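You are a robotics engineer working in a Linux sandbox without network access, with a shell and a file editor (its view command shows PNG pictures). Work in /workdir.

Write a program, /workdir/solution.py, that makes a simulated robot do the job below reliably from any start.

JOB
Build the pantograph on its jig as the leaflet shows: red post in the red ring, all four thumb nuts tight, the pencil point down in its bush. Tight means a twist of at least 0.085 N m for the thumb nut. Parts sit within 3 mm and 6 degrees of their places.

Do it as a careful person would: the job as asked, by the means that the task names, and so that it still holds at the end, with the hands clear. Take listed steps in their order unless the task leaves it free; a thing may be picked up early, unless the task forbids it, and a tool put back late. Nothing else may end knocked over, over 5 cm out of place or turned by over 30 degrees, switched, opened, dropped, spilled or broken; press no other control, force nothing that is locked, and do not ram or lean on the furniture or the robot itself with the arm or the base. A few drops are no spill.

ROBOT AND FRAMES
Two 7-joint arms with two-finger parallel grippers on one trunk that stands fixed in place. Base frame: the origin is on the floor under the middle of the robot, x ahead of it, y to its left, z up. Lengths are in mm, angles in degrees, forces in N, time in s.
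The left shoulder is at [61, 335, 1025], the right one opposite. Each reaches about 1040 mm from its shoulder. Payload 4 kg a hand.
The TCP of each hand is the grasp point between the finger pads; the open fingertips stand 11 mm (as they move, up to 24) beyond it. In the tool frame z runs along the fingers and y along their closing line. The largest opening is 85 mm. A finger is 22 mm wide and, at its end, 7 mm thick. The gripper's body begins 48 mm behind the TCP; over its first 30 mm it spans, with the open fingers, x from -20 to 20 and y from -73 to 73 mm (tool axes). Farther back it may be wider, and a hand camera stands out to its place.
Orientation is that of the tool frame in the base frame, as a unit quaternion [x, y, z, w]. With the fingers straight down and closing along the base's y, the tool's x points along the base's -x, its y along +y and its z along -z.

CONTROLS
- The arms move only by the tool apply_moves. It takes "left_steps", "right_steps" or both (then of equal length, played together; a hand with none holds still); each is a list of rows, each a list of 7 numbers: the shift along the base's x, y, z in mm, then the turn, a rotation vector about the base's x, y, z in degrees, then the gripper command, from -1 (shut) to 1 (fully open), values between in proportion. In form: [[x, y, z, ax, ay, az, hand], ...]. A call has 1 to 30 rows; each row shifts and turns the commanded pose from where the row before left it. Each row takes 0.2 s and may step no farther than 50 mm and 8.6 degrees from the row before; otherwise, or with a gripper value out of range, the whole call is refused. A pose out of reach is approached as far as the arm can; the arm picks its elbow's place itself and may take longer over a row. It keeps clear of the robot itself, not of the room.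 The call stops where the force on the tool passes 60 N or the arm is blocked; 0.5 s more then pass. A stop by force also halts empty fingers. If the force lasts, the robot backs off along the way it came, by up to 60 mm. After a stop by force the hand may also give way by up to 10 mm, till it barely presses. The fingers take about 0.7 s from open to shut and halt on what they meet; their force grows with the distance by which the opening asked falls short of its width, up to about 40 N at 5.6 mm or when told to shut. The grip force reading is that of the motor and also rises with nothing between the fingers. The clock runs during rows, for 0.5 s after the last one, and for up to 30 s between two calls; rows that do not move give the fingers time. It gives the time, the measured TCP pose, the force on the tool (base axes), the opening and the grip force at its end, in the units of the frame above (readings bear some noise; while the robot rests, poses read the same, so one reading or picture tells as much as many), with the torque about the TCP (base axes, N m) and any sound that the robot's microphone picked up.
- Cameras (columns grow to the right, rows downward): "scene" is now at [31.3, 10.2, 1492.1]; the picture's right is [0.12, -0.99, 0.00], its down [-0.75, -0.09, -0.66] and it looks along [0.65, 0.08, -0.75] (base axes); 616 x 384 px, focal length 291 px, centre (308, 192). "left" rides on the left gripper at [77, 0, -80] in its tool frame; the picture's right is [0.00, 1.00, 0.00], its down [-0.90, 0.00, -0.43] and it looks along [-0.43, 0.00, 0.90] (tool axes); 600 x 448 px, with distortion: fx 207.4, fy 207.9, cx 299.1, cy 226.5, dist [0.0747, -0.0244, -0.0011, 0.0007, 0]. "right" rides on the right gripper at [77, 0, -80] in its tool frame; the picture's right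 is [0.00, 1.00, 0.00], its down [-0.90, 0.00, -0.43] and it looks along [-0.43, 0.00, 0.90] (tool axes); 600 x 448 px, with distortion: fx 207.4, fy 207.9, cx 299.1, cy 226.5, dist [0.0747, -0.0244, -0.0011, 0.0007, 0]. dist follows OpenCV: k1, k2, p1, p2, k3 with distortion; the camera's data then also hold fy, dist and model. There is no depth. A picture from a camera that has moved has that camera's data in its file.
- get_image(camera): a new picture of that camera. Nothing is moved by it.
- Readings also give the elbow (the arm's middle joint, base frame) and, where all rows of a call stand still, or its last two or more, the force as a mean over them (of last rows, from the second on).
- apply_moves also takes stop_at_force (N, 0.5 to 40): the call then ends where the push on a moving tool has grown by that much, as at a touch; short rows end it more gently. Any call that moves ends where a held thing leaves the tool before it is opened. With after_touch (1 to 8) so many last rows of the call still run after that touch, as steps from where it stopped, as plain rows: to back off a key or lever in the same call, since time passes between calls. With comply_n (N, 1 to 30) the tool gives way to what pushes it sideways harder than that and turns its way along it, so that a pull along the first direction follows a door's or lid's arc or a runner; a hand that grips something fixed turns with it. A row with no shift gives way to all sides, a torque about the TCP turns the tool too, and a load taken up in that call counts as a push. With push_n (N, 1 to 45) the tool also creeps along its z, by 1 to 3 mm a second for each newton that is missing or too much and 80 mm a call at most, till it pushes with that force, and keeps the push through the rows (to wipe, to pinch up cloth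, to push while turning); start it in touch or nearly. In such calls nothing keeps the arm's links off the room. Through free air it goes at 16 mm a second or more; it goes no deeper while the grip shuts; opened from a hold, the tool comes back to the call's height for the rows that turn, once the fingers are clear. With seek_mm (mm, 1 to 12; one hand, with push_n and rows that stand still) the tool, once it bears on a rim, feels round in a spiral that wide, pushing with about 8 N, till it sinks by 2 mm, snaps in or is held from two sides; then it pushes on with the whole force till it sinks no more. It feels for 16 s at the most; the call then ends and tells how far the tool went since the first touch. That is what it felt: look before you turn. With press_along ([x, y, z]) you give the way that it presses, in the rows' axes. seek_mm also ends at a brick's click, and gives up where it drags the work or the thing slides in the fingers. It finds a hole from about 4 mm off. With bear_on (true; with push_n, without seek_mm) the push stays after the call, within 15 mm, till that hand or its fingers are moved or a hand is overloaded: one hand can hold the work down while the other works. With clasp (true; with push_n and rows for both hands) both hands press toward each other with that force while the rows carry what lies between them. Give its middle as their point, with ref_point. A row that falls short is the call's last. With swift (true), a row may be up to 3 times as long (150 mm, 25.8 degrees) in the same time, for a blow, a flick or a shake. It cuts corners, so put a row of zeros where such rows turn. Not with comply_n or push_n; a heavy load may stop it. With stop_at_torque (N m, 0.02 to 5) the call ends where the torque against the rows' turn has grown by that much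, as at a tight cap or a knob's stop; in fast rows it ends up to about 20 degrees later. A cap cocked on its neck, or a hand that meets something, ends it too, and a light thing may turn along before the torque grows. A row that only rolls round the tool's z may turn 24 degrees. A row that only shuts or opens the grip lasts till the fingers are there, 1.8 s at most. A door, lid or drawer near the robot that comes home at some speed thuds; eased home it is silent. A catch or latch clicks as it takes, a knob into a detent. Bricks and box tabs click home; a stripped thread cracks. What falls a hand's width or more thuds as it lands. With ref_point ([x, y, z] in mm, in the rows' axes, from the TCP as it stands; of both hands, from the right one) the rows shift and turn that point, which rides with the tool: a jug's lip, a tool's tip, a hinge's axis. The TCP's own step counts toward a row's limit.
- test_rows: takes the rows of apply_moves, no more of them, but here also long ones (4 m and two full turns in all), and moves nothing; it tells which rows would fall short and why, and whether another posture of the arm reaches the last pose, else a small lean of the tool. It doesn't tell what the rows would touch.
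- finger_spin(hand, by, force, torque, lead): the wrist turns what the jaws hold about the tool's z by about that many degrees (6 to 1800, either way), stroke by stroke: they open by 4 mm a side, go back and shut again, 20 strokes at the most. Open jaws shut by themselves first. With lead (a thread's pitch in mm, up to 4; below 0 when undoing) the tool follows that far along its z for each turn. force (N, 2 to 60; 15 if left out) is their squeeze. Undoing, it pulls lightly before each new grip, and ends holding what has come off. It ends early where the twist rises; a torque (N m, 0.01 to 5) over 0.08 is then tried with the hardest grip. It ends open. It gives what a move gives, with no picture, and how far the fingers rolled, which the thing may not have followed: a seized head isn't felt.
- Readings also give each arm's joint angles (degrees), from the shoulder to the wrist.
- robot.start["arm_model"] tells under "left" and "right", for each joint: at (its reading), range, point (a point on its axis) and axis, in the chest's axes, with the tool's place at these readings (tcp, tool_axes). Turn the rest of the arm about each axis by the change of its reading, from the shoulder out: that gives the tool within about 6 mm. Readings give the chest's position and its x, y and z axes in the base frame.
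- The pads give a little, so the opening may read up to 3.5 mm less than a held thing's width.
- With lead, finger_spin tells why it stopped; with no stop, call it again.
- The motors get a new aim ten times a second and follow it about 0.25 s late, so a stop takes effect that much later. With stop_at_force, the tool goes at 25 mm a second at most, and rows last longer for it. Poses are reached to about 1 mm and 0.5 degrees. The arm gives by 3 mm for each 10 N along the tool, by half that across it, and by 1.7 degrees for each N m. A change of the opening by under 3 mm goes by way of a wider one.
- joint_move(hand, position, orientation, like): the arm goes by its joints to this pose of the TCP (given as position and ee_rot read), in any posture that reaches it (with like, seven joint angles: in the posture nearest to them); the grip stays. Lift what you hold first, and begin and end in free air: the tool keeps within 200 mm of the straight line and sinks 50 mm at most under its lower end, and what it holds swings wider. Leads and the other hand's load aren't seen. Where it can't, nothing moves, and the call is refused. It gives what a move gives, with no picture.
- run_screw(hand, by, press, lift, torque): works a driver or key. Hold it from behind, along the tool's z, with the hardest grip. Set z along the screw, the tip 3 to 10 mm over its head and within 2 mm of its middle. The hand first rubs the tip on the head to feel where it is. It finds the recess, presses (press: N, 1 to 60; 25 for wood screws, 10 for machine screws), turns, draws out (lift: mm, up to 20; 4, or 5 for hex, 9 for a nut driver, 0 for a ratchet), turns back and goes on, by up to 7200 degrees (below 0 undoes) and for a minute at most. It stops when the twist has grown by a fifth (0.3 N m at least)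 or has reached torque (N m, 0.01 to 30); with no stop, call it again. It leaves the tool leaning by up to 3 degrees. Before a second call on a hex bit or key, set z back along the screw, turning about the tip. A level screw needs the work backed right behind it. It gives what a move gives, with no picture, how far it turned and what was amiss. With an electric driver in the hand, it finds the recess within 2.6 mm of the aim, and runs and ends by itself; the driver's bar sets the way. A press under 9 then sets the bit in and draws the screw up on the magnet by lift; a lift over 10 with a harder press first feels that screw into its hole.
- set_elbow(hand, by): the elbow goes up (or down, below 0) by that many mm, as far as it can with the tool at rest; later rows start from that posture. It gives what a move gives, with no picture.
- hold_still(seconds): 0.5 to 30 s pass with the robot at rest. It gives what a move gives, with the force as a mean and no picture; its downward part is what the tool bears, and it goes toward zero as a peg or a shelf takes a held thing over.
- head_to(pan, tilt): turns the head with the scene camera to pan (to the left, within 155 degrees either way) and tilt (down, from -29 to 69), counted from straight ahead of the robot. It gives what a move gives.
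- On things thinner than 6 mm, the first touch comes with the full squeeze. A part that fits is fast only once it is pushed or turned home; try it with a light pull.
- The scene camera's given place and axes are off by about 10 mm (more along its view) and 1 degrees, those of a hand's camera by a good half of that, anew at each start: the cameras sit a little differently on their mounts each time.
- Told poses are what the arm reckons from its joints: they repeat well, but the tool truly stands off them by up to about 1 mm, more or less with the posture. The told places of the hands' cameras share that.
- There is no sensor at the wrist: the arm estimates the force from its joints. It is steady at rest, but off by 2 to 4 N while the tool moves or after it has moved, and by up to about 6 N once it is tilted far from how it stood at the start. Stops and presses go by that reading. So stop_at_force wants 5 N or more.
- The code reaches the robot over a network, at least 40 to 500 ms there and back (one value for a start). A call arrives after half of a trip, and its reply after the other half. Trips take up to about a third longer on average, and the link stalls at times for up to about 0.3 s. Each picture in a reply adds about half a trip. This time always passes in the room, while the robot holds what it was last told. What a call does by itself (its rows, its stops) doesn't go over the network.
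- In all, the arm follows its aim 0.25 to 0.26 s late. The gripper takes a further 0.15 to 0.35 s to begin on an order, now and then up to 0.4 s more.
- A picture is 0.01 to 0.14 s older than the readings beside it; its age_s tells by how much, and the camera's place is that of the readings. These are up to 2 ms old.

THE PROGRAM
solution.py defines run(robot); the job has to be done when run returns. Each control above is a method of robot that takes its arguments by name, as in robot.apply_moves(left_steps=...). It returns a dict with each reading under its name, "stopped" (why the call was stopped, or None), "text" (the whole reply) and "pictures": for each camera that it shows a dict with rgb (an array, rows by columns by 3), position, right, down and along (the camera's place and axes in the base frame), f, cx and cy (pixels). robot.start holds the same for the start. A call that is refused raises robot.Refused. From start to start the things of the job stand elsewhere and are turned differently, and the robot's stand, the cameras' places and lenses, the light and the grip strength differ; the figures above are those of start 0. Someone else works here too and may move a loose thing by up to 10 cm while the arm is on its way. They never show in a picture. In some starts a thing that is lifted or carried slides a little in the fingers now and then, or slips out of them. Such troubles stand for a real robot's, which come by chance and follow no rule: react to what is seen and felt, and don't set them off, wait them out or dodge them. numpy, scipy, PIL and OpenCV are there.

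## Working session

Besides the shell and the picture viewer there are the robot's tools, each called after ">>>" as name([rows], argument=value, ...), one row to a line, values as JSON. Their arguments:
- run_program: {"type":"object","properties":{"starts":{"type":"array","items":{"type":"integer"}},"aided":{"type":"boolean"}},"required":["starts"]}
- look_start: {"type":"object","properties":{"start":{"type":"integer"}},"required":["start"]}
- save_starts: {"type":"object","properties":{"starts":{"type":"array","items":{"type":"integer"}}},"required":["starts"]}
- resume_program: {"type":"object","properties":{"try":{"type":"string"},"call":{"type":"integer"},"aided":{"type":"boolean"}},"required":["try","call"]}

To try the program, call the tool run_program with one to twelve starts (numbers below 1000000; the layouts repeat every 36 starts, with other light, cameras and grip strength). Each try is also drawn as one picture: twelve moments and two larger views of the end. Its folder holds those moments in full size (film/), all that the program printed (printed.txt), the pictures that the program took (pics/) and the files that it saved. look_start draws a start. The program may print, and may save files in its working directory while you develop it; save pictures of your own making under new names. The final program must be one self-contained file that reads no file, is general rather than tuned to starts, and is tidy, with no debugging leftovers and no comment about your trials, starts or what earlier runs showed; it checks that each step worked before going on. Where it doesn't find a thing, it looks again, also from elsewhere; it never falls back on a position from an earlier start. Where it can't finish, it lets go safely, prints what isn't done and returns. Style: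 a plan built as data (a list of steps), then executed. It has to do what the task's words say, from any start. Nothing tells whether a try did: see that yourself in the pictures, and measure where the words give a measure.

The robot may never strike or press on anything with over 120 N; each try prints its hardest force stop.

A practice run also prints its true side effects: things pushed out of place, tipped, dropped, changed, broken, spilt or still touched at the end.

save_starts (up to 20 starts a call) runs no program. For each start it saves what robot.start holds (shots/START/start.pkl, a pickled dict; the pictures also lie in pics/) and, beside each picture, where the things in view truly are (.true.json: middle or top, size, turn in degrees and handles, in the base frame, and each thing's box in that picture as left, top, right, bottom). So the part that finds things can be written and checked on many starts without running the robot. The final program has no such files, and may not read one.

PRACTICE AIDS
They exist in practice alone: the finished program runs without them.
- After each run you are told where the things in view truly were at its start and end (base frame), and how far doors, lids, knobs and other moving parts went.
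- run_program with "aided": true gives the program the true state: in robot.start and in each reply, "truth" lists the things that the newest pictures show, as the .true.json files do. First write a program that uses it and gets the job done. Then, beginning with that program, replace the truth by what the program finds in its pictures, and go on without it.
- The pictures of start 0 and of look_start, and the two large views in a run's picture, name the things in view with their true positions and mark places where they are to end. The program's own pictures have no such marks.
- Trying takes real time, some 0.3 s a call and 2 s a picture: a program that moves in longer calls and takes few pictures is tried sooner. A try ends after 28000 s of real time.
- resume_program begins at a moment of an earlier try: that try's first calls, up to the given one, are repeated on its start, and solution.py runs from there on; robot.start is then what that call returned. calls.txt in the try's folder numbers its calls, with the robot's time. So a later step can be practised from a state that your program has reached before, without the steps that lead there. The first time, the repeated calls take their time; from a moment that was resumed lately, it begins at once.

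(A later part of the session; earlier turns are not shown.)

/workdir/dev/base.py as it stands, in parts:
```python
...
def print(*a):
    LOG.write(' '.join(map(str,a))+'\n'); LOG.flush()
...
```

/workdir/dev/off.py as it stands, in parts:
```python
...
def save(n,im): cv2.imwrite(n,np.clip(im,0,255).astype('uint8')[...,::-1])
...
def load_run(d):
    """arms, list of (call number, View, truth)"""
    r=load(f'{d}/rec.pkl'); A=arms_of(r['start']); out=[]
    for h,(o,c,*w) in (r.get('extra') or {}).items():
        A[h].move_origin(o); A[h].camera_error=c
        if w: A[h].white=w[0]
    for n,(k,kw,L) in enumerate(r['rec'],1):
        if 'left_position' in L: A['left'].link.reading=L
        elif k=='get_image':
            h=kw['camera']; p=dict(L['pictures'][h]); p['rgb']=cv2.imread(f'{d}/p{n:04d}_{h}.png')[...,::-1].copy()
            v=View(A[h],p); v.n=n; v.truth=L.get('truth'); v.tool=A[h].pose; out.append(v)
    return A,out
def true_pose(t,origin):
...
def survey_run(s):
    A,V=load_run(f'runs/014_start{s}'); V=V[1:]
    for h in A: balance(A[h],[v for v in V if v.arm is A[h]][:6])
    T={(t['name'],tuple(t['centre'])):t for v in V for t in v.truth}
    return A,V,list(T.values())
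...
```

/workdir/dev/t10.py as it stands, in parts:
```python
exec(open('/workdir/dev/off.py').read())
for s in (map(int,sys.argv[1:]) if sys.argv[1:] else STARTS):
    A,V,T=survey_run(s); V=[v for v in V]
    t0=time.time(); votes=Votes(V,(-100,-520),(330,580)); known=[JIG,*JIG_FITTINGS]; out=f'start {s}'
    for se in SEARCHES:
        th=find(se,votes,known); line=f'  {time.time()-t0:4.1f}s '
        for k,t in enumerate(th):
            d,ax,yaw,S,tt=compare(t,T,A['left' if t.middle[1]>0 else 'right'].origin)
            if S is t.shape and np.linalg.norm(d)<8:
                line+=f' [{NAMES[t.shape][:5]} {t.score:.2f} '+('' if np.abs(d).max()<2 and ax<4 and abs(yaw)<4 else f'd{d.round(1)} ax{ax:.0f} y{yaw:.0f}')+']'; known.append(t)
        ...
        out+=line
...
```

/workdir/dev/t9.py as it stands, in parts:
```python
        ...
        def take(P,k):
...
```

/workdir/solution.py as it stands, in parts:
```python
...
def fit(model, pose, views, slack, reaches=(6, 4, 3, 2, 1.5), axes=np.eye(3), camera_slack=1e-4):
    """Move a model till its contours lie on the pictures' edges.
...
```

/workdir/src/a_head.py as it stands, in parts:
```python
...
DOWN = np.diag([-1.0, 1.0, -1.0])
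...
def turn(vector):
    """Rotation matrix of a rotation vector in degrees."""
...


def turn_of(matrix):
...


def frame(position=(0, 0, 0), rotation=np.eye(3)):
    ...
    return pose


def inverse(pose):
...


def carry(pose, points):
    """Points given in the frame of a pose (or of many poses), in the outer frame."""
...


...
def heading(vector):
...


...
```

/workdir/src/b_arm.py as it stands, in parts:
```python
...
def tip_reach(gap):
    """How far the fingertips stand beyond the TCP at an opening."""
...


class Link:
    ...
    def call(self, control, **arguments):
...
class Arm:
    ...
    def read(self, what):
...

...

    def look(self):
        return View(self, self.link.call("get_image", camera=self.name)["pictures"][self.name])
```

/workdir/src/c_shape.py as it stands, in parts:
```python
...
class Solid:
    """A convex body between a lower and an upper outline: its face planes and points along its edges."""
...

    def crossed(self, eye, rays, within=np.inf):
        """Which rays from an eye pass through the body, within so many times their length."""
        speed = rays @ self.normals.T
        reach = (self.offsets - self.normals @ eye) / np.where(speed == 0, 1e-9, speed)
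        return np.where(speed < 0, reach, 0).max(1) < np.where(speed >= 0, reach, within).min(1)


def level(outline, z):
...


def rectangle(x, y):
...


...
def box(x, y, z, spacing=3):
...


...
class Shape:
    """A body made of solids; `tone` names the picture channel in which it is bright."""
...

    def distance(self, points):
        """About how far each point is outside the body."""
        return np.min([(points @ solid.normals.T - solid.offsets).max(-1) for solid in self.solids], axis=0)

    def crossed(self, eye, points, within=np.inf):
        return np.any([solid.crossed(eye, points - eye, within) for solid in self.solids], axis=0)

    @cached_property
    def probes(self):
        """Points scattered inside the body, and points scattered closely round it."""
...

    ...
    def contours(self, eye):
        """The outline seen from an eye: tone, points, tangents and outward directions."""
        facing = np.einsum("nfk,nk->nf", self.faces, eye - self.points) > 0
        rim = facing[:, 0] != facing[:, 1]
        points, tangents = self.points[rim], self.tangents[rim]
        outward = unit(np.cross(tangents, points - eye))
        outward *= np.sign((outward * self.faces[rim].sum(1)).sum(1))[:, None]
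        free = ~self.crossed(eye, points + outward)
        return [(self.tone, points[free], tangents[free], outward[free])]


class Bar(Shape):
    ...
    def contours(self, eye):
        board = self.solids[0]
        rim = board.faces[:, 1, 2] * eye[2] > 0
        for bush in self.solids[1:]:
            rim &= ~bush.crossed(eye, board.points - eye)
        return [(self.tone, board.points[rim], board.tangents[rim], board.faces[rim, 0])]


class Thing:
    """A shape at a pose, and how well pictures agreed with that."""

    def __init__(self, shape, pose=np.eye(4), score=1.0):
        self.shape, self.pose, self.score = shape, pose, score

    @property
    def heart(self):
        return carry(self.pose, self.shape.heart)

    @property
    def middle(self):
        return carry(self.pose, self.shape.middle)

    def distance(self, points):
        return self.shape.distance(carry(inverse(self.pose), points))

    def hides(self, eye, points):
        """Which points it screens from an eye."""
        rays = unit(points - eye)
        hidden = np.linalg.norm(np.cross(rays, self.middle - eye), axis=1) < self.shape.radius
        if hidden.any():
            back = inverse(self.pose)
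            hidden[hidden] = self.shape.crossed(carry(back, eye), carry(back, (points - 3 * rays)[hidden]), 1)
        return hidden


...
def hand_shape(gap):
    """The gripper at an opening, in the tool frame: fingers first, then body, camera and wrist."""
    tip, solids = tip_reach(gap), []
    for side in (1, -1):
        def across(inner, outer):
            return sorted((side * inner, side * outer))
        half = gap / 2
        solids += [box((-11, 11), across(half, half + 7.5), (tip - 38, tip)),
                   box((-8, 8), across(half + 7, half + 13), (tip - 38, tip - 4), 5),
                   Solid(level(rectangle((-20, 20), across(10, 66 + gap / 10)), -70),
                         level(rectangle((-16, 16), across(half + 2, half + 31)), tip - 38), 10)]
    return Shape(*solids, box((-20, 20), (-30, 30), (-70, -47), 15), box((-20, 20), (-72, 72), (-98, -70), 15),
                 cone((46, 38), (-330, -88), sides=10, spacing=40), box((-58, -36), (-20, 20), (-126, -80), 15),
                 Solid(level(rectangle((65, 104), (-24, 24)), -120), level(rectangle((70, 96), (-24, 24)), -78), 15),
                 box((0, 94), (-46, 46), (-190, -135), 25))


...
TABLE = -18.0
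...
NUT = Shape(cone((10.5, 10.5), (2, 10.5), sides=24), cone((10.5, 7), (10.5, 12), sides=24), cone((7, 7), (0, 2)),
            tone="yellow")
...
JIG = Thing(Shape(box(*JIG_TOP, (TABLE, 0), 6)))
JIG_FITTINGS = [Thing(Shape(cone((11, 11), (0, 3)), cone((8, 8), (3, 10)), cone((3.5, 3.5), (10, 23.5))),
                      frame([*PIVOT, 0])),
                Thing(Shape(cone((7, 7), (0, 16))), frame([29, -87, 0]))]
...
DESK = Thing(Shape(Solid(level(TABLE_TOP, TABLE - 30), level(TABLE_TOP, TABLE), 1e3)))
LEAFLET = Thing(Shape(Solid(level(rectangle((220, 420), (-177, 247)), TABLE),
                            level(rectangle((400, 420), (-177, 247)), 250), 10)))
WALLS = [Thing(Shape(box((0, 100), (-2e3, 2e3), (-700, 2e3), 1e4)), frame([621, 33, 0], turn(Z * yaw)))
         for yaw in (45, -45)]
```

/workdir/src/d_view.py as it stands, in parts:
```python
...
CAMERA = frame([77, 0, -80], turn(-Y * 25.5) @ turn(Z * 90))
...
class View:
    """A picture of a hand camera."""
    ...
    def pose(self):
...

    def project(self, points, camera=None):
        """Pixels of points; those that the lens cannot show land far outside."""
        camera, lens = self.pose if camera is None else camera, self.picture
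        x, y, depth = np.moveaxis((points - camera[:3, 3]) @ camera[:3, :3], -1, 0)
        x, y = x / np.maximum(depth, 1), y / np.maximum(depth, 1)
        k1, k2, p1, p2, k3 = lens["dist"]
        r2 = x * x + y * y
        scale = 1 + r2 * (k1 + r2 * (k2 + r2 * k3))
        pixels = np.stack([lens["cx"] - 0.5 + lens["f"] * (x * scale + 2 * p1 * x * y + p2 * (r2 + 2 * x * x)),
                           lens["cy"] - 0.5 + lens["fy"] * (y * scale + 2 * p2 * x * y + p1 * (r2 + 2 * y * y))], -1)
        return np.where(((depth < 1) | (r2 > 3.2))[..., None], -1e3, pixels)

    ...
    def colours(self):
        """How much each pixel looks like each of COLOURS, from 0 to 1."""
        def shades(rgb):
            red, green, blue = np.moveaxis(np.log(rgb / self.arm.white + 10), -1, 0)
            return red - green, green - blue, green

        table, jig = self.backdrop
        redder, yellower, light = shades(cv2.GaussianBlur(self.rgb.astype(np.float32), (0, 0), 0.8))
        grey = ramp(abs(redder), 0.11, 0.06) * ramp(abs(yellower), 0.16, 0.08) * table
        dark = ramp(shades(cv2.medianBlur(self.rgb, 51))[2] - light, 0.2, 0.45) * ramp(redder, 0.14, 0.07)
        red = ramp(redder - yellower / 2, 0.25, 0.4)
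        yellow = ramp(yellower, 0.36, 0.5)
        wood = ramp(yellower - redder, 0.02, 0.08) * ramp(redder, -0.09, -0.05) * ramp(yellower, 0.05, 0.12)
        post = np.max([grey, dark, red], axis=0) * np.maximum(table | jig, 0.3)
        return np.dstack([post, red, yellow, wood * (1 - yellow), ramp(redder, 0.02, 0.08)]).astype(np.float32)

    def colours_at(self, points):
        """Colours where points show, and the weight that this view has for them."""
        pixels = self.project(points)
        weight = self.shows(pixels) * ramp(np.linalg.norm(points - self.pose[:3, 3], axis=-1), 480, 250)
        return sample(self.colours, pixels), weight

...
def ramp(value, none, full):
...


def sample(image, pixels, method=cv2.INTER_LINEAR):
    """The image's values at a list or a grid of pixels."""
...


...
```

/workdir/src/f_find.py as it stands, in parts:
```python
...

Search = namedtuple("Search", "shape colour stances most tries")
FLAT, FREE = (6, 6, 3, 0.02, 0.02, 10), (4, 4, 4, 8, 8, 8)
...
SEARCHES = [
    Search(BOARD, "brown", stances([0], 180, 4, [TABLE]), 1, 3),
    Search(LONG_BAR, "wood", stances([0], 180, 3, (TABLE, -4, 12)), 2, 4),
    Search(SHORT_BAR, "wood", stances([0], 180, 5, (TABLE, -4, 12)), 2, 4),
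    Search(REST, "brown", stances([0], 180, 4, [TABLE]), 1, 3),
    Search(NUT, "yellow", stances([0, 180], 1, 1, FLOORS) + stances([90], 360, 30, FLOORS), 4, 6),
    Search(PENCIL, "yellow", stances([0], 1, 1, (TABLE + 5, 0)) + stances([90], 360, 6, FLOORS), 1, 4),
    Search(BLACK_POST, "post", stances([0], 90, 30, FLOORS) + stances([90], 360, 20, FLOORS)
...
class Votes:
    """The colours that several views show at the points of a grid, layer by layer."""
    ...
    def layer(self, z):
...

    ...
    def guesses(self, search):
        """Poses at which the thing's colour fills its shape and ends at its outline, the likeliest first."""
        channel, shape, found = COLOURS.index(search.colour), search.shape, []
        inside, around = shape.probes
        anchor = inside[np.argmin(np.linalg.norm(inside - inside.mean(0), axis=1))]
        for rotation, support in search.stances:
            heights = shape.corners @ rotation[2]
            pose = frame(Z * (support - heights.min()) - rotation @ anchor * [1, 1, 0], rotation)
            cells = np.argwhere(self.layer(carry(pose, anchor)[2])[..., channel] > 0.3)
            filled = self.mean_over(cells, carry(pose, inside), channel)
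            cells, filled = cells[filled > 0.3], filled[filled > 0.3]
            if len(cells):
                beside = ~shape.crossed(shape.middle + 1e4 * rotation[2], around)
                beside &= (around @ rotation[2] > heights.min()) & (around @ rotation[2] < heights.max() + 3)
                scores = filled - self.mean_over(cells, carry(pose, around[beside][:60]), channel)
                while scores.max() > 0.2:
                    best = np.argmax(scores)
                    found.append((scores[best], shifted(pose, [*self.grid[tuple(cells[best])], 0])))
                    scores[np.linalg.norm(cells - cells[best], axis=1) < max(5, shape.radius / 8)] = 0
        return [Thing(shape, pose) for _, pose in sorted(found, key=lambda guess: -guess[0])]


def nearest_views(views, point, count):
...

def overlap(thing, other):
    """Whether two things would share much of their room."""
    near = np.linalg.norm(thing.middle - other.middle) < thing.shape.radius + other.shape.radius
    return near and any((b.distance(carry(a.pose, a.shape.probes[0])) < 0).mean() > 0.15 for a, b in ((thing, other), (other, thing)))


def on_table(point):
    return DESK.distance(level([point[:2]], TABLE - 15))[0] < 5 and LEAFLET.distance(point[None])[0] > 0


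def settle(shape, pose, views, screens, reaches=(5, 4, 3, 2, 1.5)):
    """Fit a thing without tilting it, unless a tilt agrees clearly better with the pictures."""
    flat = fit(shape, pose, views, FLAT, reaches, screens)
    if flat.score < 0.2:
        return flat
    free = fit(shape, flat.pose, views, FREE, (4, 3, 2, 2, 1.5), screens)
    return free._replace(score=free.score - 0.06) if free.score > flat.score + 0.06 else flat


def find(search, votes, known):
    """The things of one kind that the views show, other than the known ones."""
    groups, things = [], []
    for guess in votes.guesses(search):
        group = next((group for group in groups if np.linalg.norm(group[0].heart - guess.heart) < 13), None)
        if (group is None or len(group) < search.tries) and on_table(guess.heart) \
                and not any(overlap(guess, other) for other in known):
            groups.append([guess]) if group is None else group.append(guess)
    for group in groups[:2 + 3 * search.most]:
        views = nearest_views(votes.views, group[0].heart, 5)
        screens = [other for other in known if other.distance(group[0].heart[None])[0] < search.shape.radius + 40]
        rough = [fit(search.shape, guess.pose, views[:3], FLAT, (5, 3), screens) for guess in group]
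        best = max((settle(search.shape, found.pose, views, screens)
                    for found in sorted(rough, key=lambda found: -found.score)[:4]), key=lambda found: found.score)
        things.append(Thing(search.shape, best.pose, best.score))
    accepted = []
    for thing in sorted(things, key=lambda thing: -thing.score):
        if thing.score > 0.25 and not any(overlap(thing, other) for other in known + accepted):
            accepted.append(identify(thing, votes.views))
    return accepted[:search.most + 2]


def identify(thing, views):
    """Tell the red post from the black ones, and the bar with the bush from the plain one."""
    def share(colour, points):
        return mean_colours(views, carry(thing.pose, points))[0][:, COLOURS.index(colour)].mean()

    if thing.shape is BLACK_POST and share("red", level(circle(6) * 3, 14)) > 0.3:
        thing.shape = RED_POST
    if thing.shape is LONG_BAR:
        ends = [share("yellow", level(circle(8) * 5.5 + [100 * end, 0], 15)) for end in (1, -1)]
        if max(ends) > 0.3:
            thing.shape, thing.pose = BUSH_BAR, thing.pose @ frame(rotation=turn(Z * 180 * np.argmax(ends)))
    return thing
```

```bash
cd /workdir && cp -r src src_old && python3 - <<'E'
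import re
def sub(f,a,b):
    s=open(f).read(); assert s.count(a)==1,(f,a,s.count(a)); open(f,'w').write(s.replace(a,b))
sub('src/c_shape.py','''    def crossed(self, eye, rays, within=np.inf):
        """Which rays from an eye pass through the body, within so many times their length."""
        speed = rays @ self.normals.T
        reach = (self.offsets - self.normals @ eye) / np.where(speed == 0, 1e-9, speed)
        return np.where(speed < 0, reach, 0).max(1) < np.where(speed >= 0, reach, within).min(1)
''','''    def entry(self, eye, rays):
        """After how many times its length each ray from an eye enters the body; infinite where it misses."""
        speed = rays @ self.normals.T
        reach = (self.offsets - self.normals @ eye) / np.where(speed == 0, 1e-9, speed)
        first = np.where(speed < 0, reach, 0).max(-1)
        return np.where(first < np.where(speed >= 0, reach, np.inf).min(-1), first, np.inf)
''')
sub('src/c_shape.py','''    def crossed(self, eye, points, within=np.inf):
        return np.any([solid.crossed(eye, points - eye, within) for solid in self.solids], axis=0)
''','''    def entry(self, eye, points):
        return np.min([solid.entry(eye, points - eye) for solid in self.solids], axis=0)
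''')
sub('src/c_shape.py','free = ~self.crossed(eye, points + outward)','free = np.isinf(self.entry(eye, points + outward))')
sub('src/c_shape.py','rim &= ~bush.crossed(eye, board.points - eye)','rim &= np.isinf(bush.entry(eye, board.points - eye))')
sub('src/c_shape.py','self.shape.crossed(carry(back, eye), carry(back, (points - 3 * rays)[hidden]), 1)','self.shape.entry(carry(back, eye), carry(back, (points - 3 * rays)[hidden])) < 1')
sub('src/f_find.py','beside = ~shape.crossed(shape.middle + 1e4 * rotation[2], around)','beside = np.isinf(shape.entry(shape.middle + 1e4 * rotation[2], around))')
sub('src/c_shape.py','''    def distance(self, points):
        return self.shape.distance(carry(inverse(self.pose), points))
''','''    @property
    def cloud(self):
        return carry(self.pose, self.shape.cloud)

    def distance(self, points):
        return self.shape.distance(carry(inverse(self.pose), points))

    def heights(self, places):
        """How high its top is over level places."""
        eye, back = self.middle + 1e6 * Z, inverse(self.pose)
        return eye[2] * (1 - self.shape.entry(carry(back, eye), carry(back, level(places, 0))))
''')
sub('src/d_view.py','''        return np.dstack([post, red, yellow, wood * (1 - yellow), ramp(redder, 0.02, 0.08)]).astype(np.float32)''','''        return (np.dstack([post, red, yellow, wood * (1 - yellow), ramp(redder, 0.02, 0.08)]) * 255).astype(np.uint8)''')
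sub('src/d_view.py','return sample(self.colours, pixels), weight','return sample(self.colours, pixels) / 255, weight')
sub('src/b_arm.py','''    def look(self):
        return View(self, self.link.call("get_image", camera=self.name)["pictures"][self.name])
''','''    def look(self):
        """Take a picture at rest. The camera's place also corrects the aim, which drifts with every stop."""
        view = View(self, self.link.call("get_image", camera=self.name)["pictures"][self.name])
        drift = inverse(self.aim) @ view.tool
        self.aim = self.aim @ frame(drift[:3, 3] / 2, turn(turn_of(drift[:3, :3]) / 2))
        return view
''')
sub('src/d_view.py','''    def project(self, points, camera=None):''','''    @property
    def tool(self):
        return inverse(self.arm.origin) @ self.told @ inverse(CAMERA)

    def project(self, points, camera=None):''')
E
git init -q . 2>/dev/null; cat > .gitignore <<'E'
runs
shots
pics
start0
*.png
src_old
E
git add -A >/dev/null 2>&1; git commit -qm "wip" 2>&1 | head -2
cat > src/e_room.py <<'E'
# ---------------------------------------------------------------- room for the hand

@lru_cache(maxsize=None)
def hand_points(gap):
    """Points on the fingers, and points on the rest of the hand."""
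    solids = hand_shape(gap).solids
    fingers, body = Shape(*solids[:4]), Shape(*solids[4:])
    grid = np.mgrid[-60:105:13, -78:79:13, -150:0:13].reshape(3, -1).T
    distance = body.distance(grid)
    return fingers.cloud[fingers.cloud[:, 2] > -3], np.vstack([body.cloud, grid[(distance > -6) & (distance < 0)]])


class Terrain:
    """The heights of the room and of some things in it, as seen from above."""

    LOW, SIZE, UNIT = np.array([-200, -650]), np.array([650, 1350]), 0.1

    def __init__(self, things, ground=None):
        self.heights = np.full(self.SIZE, -7000, np.int16) if ground is None else ground.heights.copy()
        self.widened = {0: self.heights}
        for thing in things:
            cells = self.cells(thing.cloud)
            (x0, y0), (x1, y1) = cells.min(0), cells.max(0) + 1
            for x in range(x0, x1, 32):
                strip = self.heights[x:min(x + 32, x1), y0:y1]
                places = np.indices(strip.shape).reshape(2, -1).T + [x, y0] + self.LOW
                strip[:] = np.maximum(strip, (thing.heights(places) / self.UNIT).round().reshape(strip.shape))

    def cells(self, points):
        return (points[..., :2] - self.LOW + 0.5).astype(np.int32).clip(0, self.SIZE - 1)

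    def headroom(self, points, *margins):
        """How far the lowest of the points is above the terrain, with all in it widened by each margin."""
        cells = self.cells(points) @ np.array([self.SIZE[1], 1], np.int32)
        for margin in set(margins) - set(self.widened):
            disc = np.hypot(*np.indices((2 * margin + 1,) * 2) - margin) < margin + 0.5
            self.widened[margin] = cv2.dilate(self.heights, disc.astype(np.uint8))
        return [(points[..., 2] - self.widened[margin].take(cells) * self.UNIT).min(-1) for margin in margins]

    def crowding(self, poses, gap):
        """A cost for each pose of the hand: zero with room all round, infinite where it would touch."""
        fingers, body = hand_points(gap)
        cost = np.full(len(poses), np.inf)
        for chunk in np.array_split(np.arange(len(poses)), len(poses) // 500 + 1):
            tight, snug, easy = self.headroom(carry(poses[chunk], fingers), 1, 3, 5)
            cost_so_far = (snug < 0.6) + 0.4 * (easy < 0.6) + ramp(tight, 2, 0.6) / 2
            chunk, cost_so_far = chunk[tight > 0.6], cost_so_far[tight > 0.6]
            tight, easy = self.headroom(carry(poses[chunk], body), 7, 14)
            cost[chunk] = np.where(tight > 3, cost_so_far + (easy < 8), np.inf)
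        return cost

    def clear(self, poses, points):
        """Whether points that ride with the hand have room to travel at each pose."""
        return self.headroom(carry(poses, points), 10)[0] > 6


@lru_cache(maxsize=None)
def bare_room():
    return Terrain([DESK, JIG, LEAFLET, *JIG_FITTINGS, *WALLS])


E
python3 - <<'E'
def sub(f,a,b):
    s=open(f).read(); assert s.count(a)==1,(f,a,s.count(a)); open(f,'w').write(s.replace(a,b))
sub('/workdir/src/c_shape.py','''    tip, solids = tip_reach(gap), []
    for side in (1, -1):
        def across(inner, outer):
            return sorted((side * inner, side * outer))
        half = gap / 2
        solids += [box((-11, 11), across(half, half + 7.5), (tip - 38, tip)),
                   box((-8, 8), across(half + 7, half + 13), (tip - 38, tip - 4), 5),
                   Solid(level(rectangle((-20, 20), across(10, 66 + gap / 10)), -70),
                         level(rectangle((-16, 16), across(half + 2, half + 31)), tip - 38), 10)]
    return Shape(*solids, box(''','''    def both(inner, outer):
        return (inner, outer), (-outer, -inner)

    tip, half = tip_reach(gap), gap / 2
    pads = [box((-11, 11), y, (tip - 38, tip)) for y in both(half, half + 7.5)]
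    backs = [box((-8, 8), y, (tip - 38, tip - 4), 4) for y in both(half + 7, half + 13)]
    knuckles = [Solid(level(rectangle((-20, 20), root), -70), level(rectangle((-16, 16), end), tip - 38), 10)
                for root, end in zip(both(10, 66 + gap / 10), both(half + 2, half + 31))]
    return Shape(*pads, *backs, *knuckles,
                 box(''')
E
cat > dev/t15.py <<'E'
exec(open('/workdir/dev/off.py').read())
t=time.time(); b=bare_room(); print(time.time()-t)
A,V,T=survey_run(3); th=[Thing(*true_pose(t,A['left'].origin)) for t in T if t['name']!='leaflet']
t=time.time(); tr=Terrain(th,b); print(time.time()-t)
f,bo=hand_points(26); print(f.shape,bo.shape)
P=frame(np.random.rand(5000,3)*[200,200,20],DOWN)
t=time.time(); c=tr.crowding(P,26); print(time.time()-t,np.isfinite(c).mean())
t=time.time(); c=tr.crowding(P,26); print(time.time()-t)
save('m.png',np.dstack([np.clip(tr.heights[::-1,::-1]*.1+25,0,64)*4]*3))
E
python3 dev/t15.py
```

```text
bash: line 136: git: command not found
0.6274335384368896Traceback (most recent call last):
  File "/workdir/dev/t15.py", line 3, in <module>
    A,V,T=survey_run(3); th=[Thing(*true_pose(t,A['left'].origin)) for t in T if t['name']!='leaflet']
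          ~~~~~~~~~~^^^
  File "<string>", line 52, in survey_run
  File "<string>", line 39, in load_run
AttributeError: property 'tool' of 'View' object has no setter
```

View /workdir/m.png

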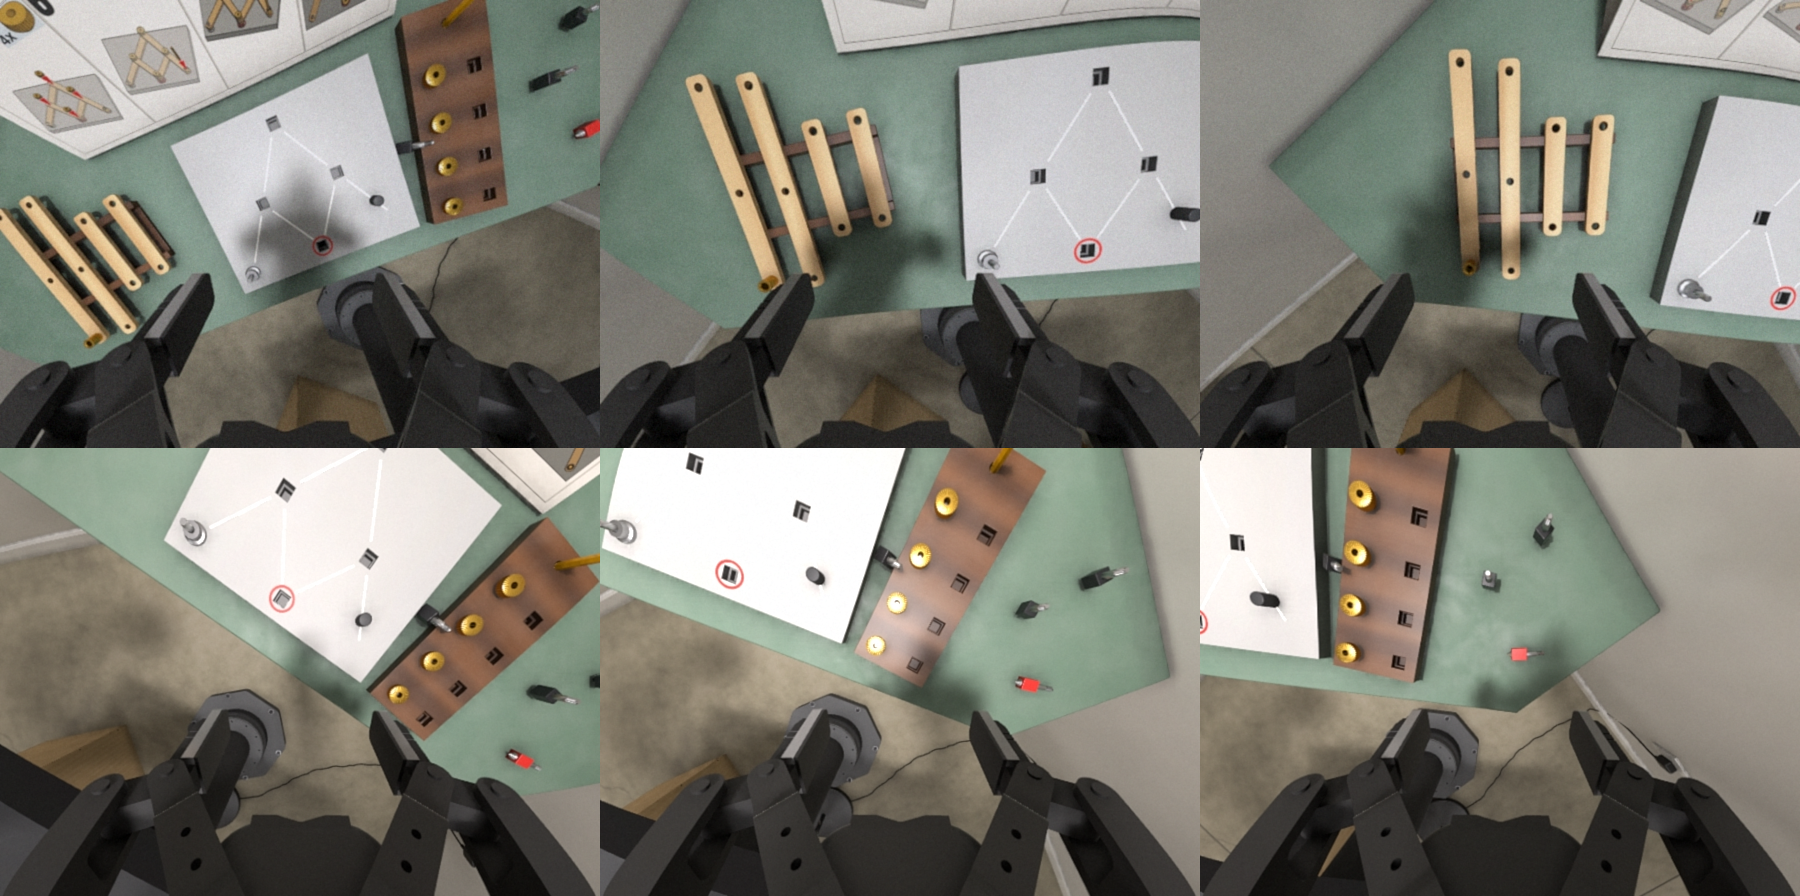

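```bash
cd /workdir && rm -f .gitignore && sed -i 's/v.tool=A\[h\].pose/v.reading_tool=A[h].pose/' dev/off.py && ls src && python3 dev/t15.py
```

```text
a_head.py
b_arm.py
c_shape.py
d_view.py
e_calib.py
e_room.py
f_find.py
0.5410523414611816
0.02857208251953125
(204, 3) (679, 3)
0.08006620407104492 0.1064
0.06284499168395996
```

View /workdir/m.png

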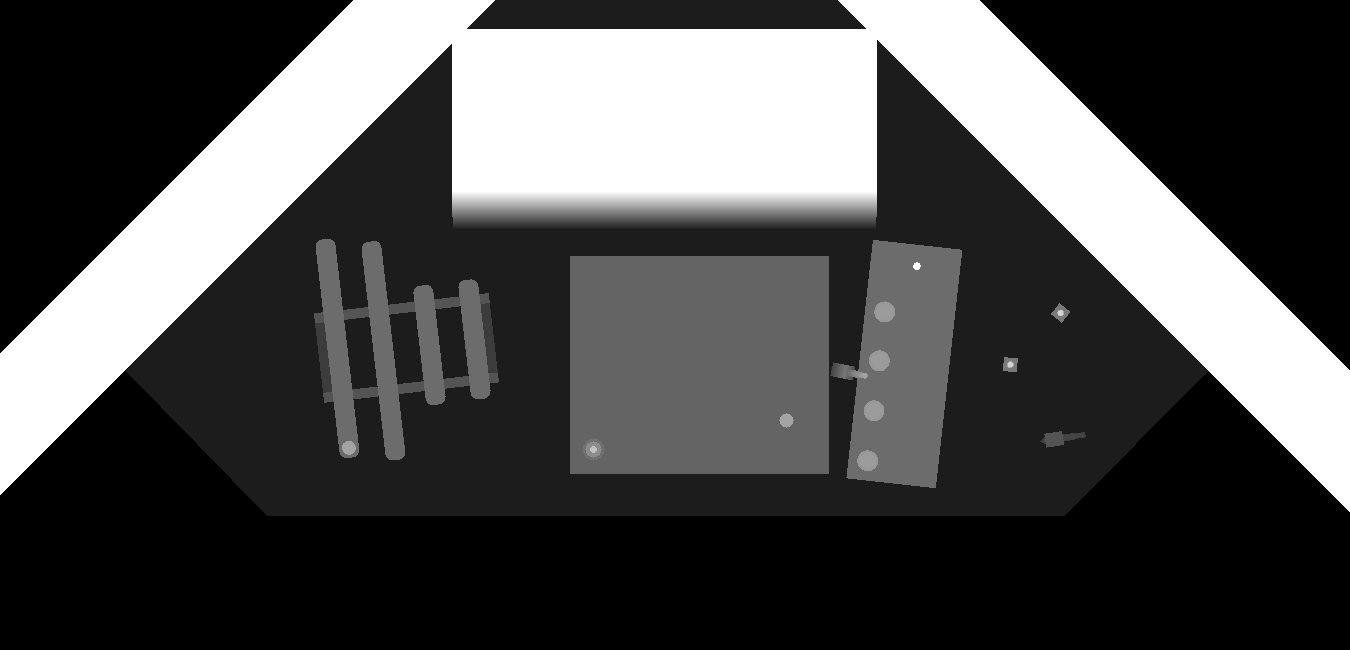

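```bash
cd /workdir && mv src/e_calib.py src/h_calib.py && python3 - <<'E'
def sub(f,a,b):
    s=open(f).read(); assert s.count(a)==1,(f,a,s.count(a)); open(f,'w').write(s.replace(a,b))
sub('src/c_shape.py','box((0, 100), (-2e3, 2e3)','box((0, 900), (-2e3, 2e3)')
s=open('src/f_find.py').read()
a=s.index('def overlap('); b=s.index('def identify(')
s=s[:a]+'''def overlap(thing, other):
    """Whether two things would share much of their room."""
    if np.linalg.norm(thing.middle - other.middle) > thing.shape.radius + other.shape.radius:
        return False
    if thing.shape is other.shape and np.linalg.norm(thing.heart - other.heart) < 12.5:
        return True
    return any((b.distance(carry(a.pose, a.shape.probes[0])) < 0).mean() > 0.15
               for a, b in ((thing, other), (other, thing)))


def on_table(point):
    return DESK.distance(level([point[:2]], TABLE - 15))[0] < 5 and LEAFLET.distance(point[None])[0] > 0


def near(thing, things):
    """The other things that may screen a thing."""
    return [other for other in things
            if other is not thing and other.distance(thing.middle[None])[0] < thing.shape.radius + 40]


def best_of(fits):
    return max(fits, key=lambda found: found.score)


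def settle(shape, pose, views, screens):
    """Fit a thing without tilting it, unless a tilt agrees clearly better with the pictures."""
    flat = fit(shape, pose, views, FLAT, (5, 4, 3, 2, 1.5), screens)
    if flat.score < 0.2:
        return flat
    free = fit(shape, flat.pose, views, FREE, (4, 3, 2, 2, 1.5), screens)
    return best_of([flat, free._replace(score=free.score - 0.06)])


def find(search, votes, known):
    """The things of one kind that the views show, other than the known ones; the likeliest first."""
    shape, groups, things = search.shape, [], []
    for guess in votes.guesses(search):
        group = next((group for group in groups if np.linalg.norm(group[0].heart - guess.heart) < 13), None)
        if (group is None or len(group) < search.tries) and on_table(guess.heart) \\
                and not any(overlap(guess, other) for other in known):
            groups.append([guess]) if group is None else group.append(guess)
    for group in groups[:2 + 3 * search.most]:
        views, screens = nearest_views(votes.views, group[0].heart, 5), near(group[0], known)
        rough = sorted((fit(shape, guess.pose, views[:3], FLAT, (5, 3), screens) for guess in group),
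                       key=lambda found: -found.score)
        if isinstance(shape, Bar) and rough[0].score > 0.4:
            rough = [best_of(fit(shape, rough[0].pose @ frame(X * slide), views, FLAT, (4, 2), screens)
                             for slide in range(-36, 37, 6))]
        best = best_of(settle(shape, found.pose, views, screens) for found in rough[:4])
        things.append(Thing(shape, best.pose, best.score))
    accepted = []
    for thing in sorted(things, key=lambda thing: -thing.score):
        if thing.score > search.least and not any(overlap(thing, other) for other in known + accepted):
            accepted.append(thing)
    return [identify(thing, votes.views) for thing in accepted]


'''+s[b:]
s=s.replace('"shape colour stances most tries"','"shape colour stances most tries least"')
s=s.replace('[TABLE]), 1, 3),\n    Search(LONG','[TABLE]), 1, 3, 0.4),\n    Search(LONG').replace('(TABLE, -4, 12)), 2, 4)','(TABLE, -4, 12)), 2, 4, 0.55)')
s=s.replace('[TABLE]), 1, 3),\n    Search(NUT','[TABLE]), 1, 3, 0.25),\n    Search(NUT').replace('FLOORS), 4, 6)','FLOORS), 4, 6, 0.5)').replace('FLOORS), 1, 4)','FLOORS), 1, 4, 0.5)').replace('4, 60)','4, 60, 0.3)')
open('src/f_find.py','w').write(s)
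E
(python3 dev/t10.py 9 19 3 6 > /tmp/a.txt & python3 dev/t10.py 28 15 20 24 > /tmp/b.txt; wait; cat /tmp/a.txt /tmp/b.txt)
```

```text
start 9   8.4s[BOARD 0.67]  15.0s[LONG_ 0.96] [BUSH_ 0.93]  20.9s[SHORT 0.94] [SHORT 0.93]  23.3s[REST 0.39 d[0.7 2.5 0.1] ax0 y0]  28.9s[NUT 0.81] [NUT 0.79] [NUT 0.78] [NUT 0.76]  32.2s[PENCI 0.78]  46.8s[BLACK 0.62] [BLACK 0.49 d[-0.3  0.3 -2.8] ax0 y-1] [BLACK 0.48 d[-0.8  0.9 -2.3] ax0 y-4] [RED_P 0.47 d[ 0.   1.1 -2.1] ax70 y1] <GHOST BLACK_POST 0.36 [  0. 318.  -6.]>
start 19   5.3s[BOARD 0.71]  10.1s[LONG_ 0.90] [BUSH_ 0.88]  14.7s[SHORT 0.87] [SHORT 0.76]  16.4s[REST 0.38 d[-1.9  3.2  0.3] ax0 y0]  20.4s[NUT 0.79 d[-0.1  0.8  2.2] ax0 y0] [NUT 0.79 d[-0.1  0.1  2.5] ax0 y0] [NUT 0.77 d[0.3 0.4 2.] ax0 y0] [NUT 0.76 d[-0.1  0.7  2.4] ax0 y0]  23.9s[PENCI 0.80 d[0.  0.9 2.3] ax3 y0]  37.7s[BLACK 0.61] [RED_P 0.54 d[-0.5 -1.3 -0.1] ax78 y0] [BLACK 0.53 d[-0.3 -0.6  0.2] ax0 y-6] [BLACK 0.53 d[0.1 0.3 1.] ax89 y0]
start 3   9.5s[BOARD 0.74]  14.9s[BUSH_ 0.93] [LONG_ 0.91]  20.8s[SHORT 0.85] [SHORT 0.82]  23.3s[REST 0.40 d[-1.7  3.4  0.7] ax0 y1]  28.2s[NUT 0.79] [NUT 0.78] [NUT 0.78] [NUT 0.77]  31.6s[PENCI 0.87]  42.4s[BLACK 0.62] [BLACK 0.58] [RED_P 0.55] [BLACK 0.51 d[ 1.3  3.3 -0.8] ax5 y-2]
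start 6   4.4s[BOARD 0.68]   9.5s[LONG_ 0.95] [BUSH_ 0.92]  15.3s[SHORT 0.94] [SHORT 0.92]  17.2s[REST 0.47 d[-0.4  3.8  1.] ax0 y1]  21.9s[NUT 0.83] [NUT 0.81] [NUT 0.81] [NUT 0.76]  25.7s[PENCI 0.84]  38.7s[BLACK 0.60] [BLACK 0.47] [BLACK 0.46 d[ 0.3  0.8 -4.3] ax0 y4] [RED_P 0.46 d[-0.   0.7  0.1] ax4 y45]
start 28   8.3s[BOARD 0.74]  12.6s[BUSH_ 0.92]  17.6s[SHORT 0.85] [SHORT 0.82] <GHOST SHORT_BAR 0.79 [135. 268.  -1.]>  19.9s[REST 0.40]  26.0s[NUT 0.83] [NUT 0.82] [NUT 0.81] [NUT 0.81]  29.5s[PENCI 0.84]  38.8s[BLACK 0.69] [BLACK 0.55 d[-0.1 -0.4 -0.6] ax96 y-0] [BLACK 0.54] [RED_P 0.51] <GHOST BLACK_POST 0.41 [ 40. 169.  -7.]> <GHOST BLACK_POST 0.36 [ 30. 237.  -1.]>
start 15   5.7s[BOARD 0.69]  12.1s[LONG_ 0.96] [BUSH_ 0.95]  16.3s[SHORT 0.96] [SHORT 0.95]  18.0s[REST 0.51 d[-1.   3.1  0.6] ax0 y0]  22.2s[NUT 0.81] [NUT 0.80] [NUT 0.78] [NUT 0.74]  25.3s[PENCI 0.81]  38.3s[BLACK 0.62] [BLACK 0.60 d[-0.7  0.1  0.1] ax74 y-0] [RED_P 0.55] [BLACK 0.47] <GHOST BLACK_POST 0.38 [ 29. 238.  -1.]>
start 20   4.6s[BOARD 0.67]  11.3s[BUSH_ 0.94] [LONG_ 0.94]  15.8s[SHORT 0.92] [SHORT 0.92]  17.6s[REST 0.41 d[0.7 2.5 1.4] ax0 y0]  22.6s[NUT 0.82] [NUT 0.81] [NUT 0.81] [NUT 0.75]  26.1s[PENCI 0.81]  38.6s[BLACK 0.64] [BLACK 0.58] [RED_P 0.52] [BLACK 0.50 d[-0.9 -1.  -3.9] ax0 y-4]
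start 24  10.1s[BOARD 0.67]  17.2s[BUSH_ 0.93] [LONG_ 0.91]  21.7s[SHORT 0.89] [SHORT 0.88]  23.6s   28.0s[NUT 0.81 d[-0.6  0.9  2.2] ax0 y0] [NUT 0.80] [NUT 0.77] [NUT 0.76]  31.2s[PENCI 0.85]  42.9s[BLACK 0.63] [RED_P 0.55] [BLACK 0.53 d[-0.6 -0.7 -0.6] ax0 y-5] [BLACK 0.52 d[-0.8 -0.3 -2.1] ax0 y-0] <GHOST BLACK_POST 0.34 [ 24. 297.  -3.]> <GHOST BLACK_POST 0.33 [ 29. 341.  -7.]> <GHOST BLACK_POST 0.31 [ 33. 247.  -8.]>
```

```bash
cd /workdir && cat > dev/t16.py <<'E'
exec(open('/workdir/dev/off.py').read())
A,V,T=survey_run(28); votes=Votes(V,(-100,-520),(330,580))
for t in T:
    if 'bar' in t['name']: print(t['name'],true_pose(t,A['left'].origin)[1][:3,3],t['yaw'])
g=votes.guesses(SEARCHES[1])
for x in g[:12]: print(x.heart,heading(x.pose[:3,0]))
L=votes.layer(0)[::-1,::-1]
a=cv2.resize(np.dstack([np.maximum(L[...,1],L[...,4]*.4),L[...,0],L[...,3]])*255,None,fx=3,fy=3,interpolation=0)[:,:1200]
save('m.png',np.vstack([a,np.hstack([V[7].rgb,V[8].rgb])]))
E
python3 dev/t16.py
```

```text
plain long bar [ 84.99 267.03  -3.89] -180.0
short bar [ 84.75 221.03  -3.89] -180.0
short bar [ 84.51 175.03  -3.89] -180.0
long bar with bush [130.68 400.79 -17.89] 135.0
bar rest [ 84.87 244.03 -17.89] -90.0
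[135.72 395.77 -15.03] 135.0
[140.81 393.31 -15.03] 138.0
[133.22 393.27  -1.03] 135.0
[108.22 423.27 -15.03] 135.0
[160.72 370.77 -15.03] 135.0
[135.62 395.74 -15.03] 132.0
[133.12 390.74  -1.03] 132.0
[110.81 420.81 -15.03] 138.0
[120.81 400.81  -1.03] 138.0
[113.12 423.24 -15.03] 132.0
[158.22 368.27  -1.03] 135.0
[160.62 370.74 -15.03] 132.0
```

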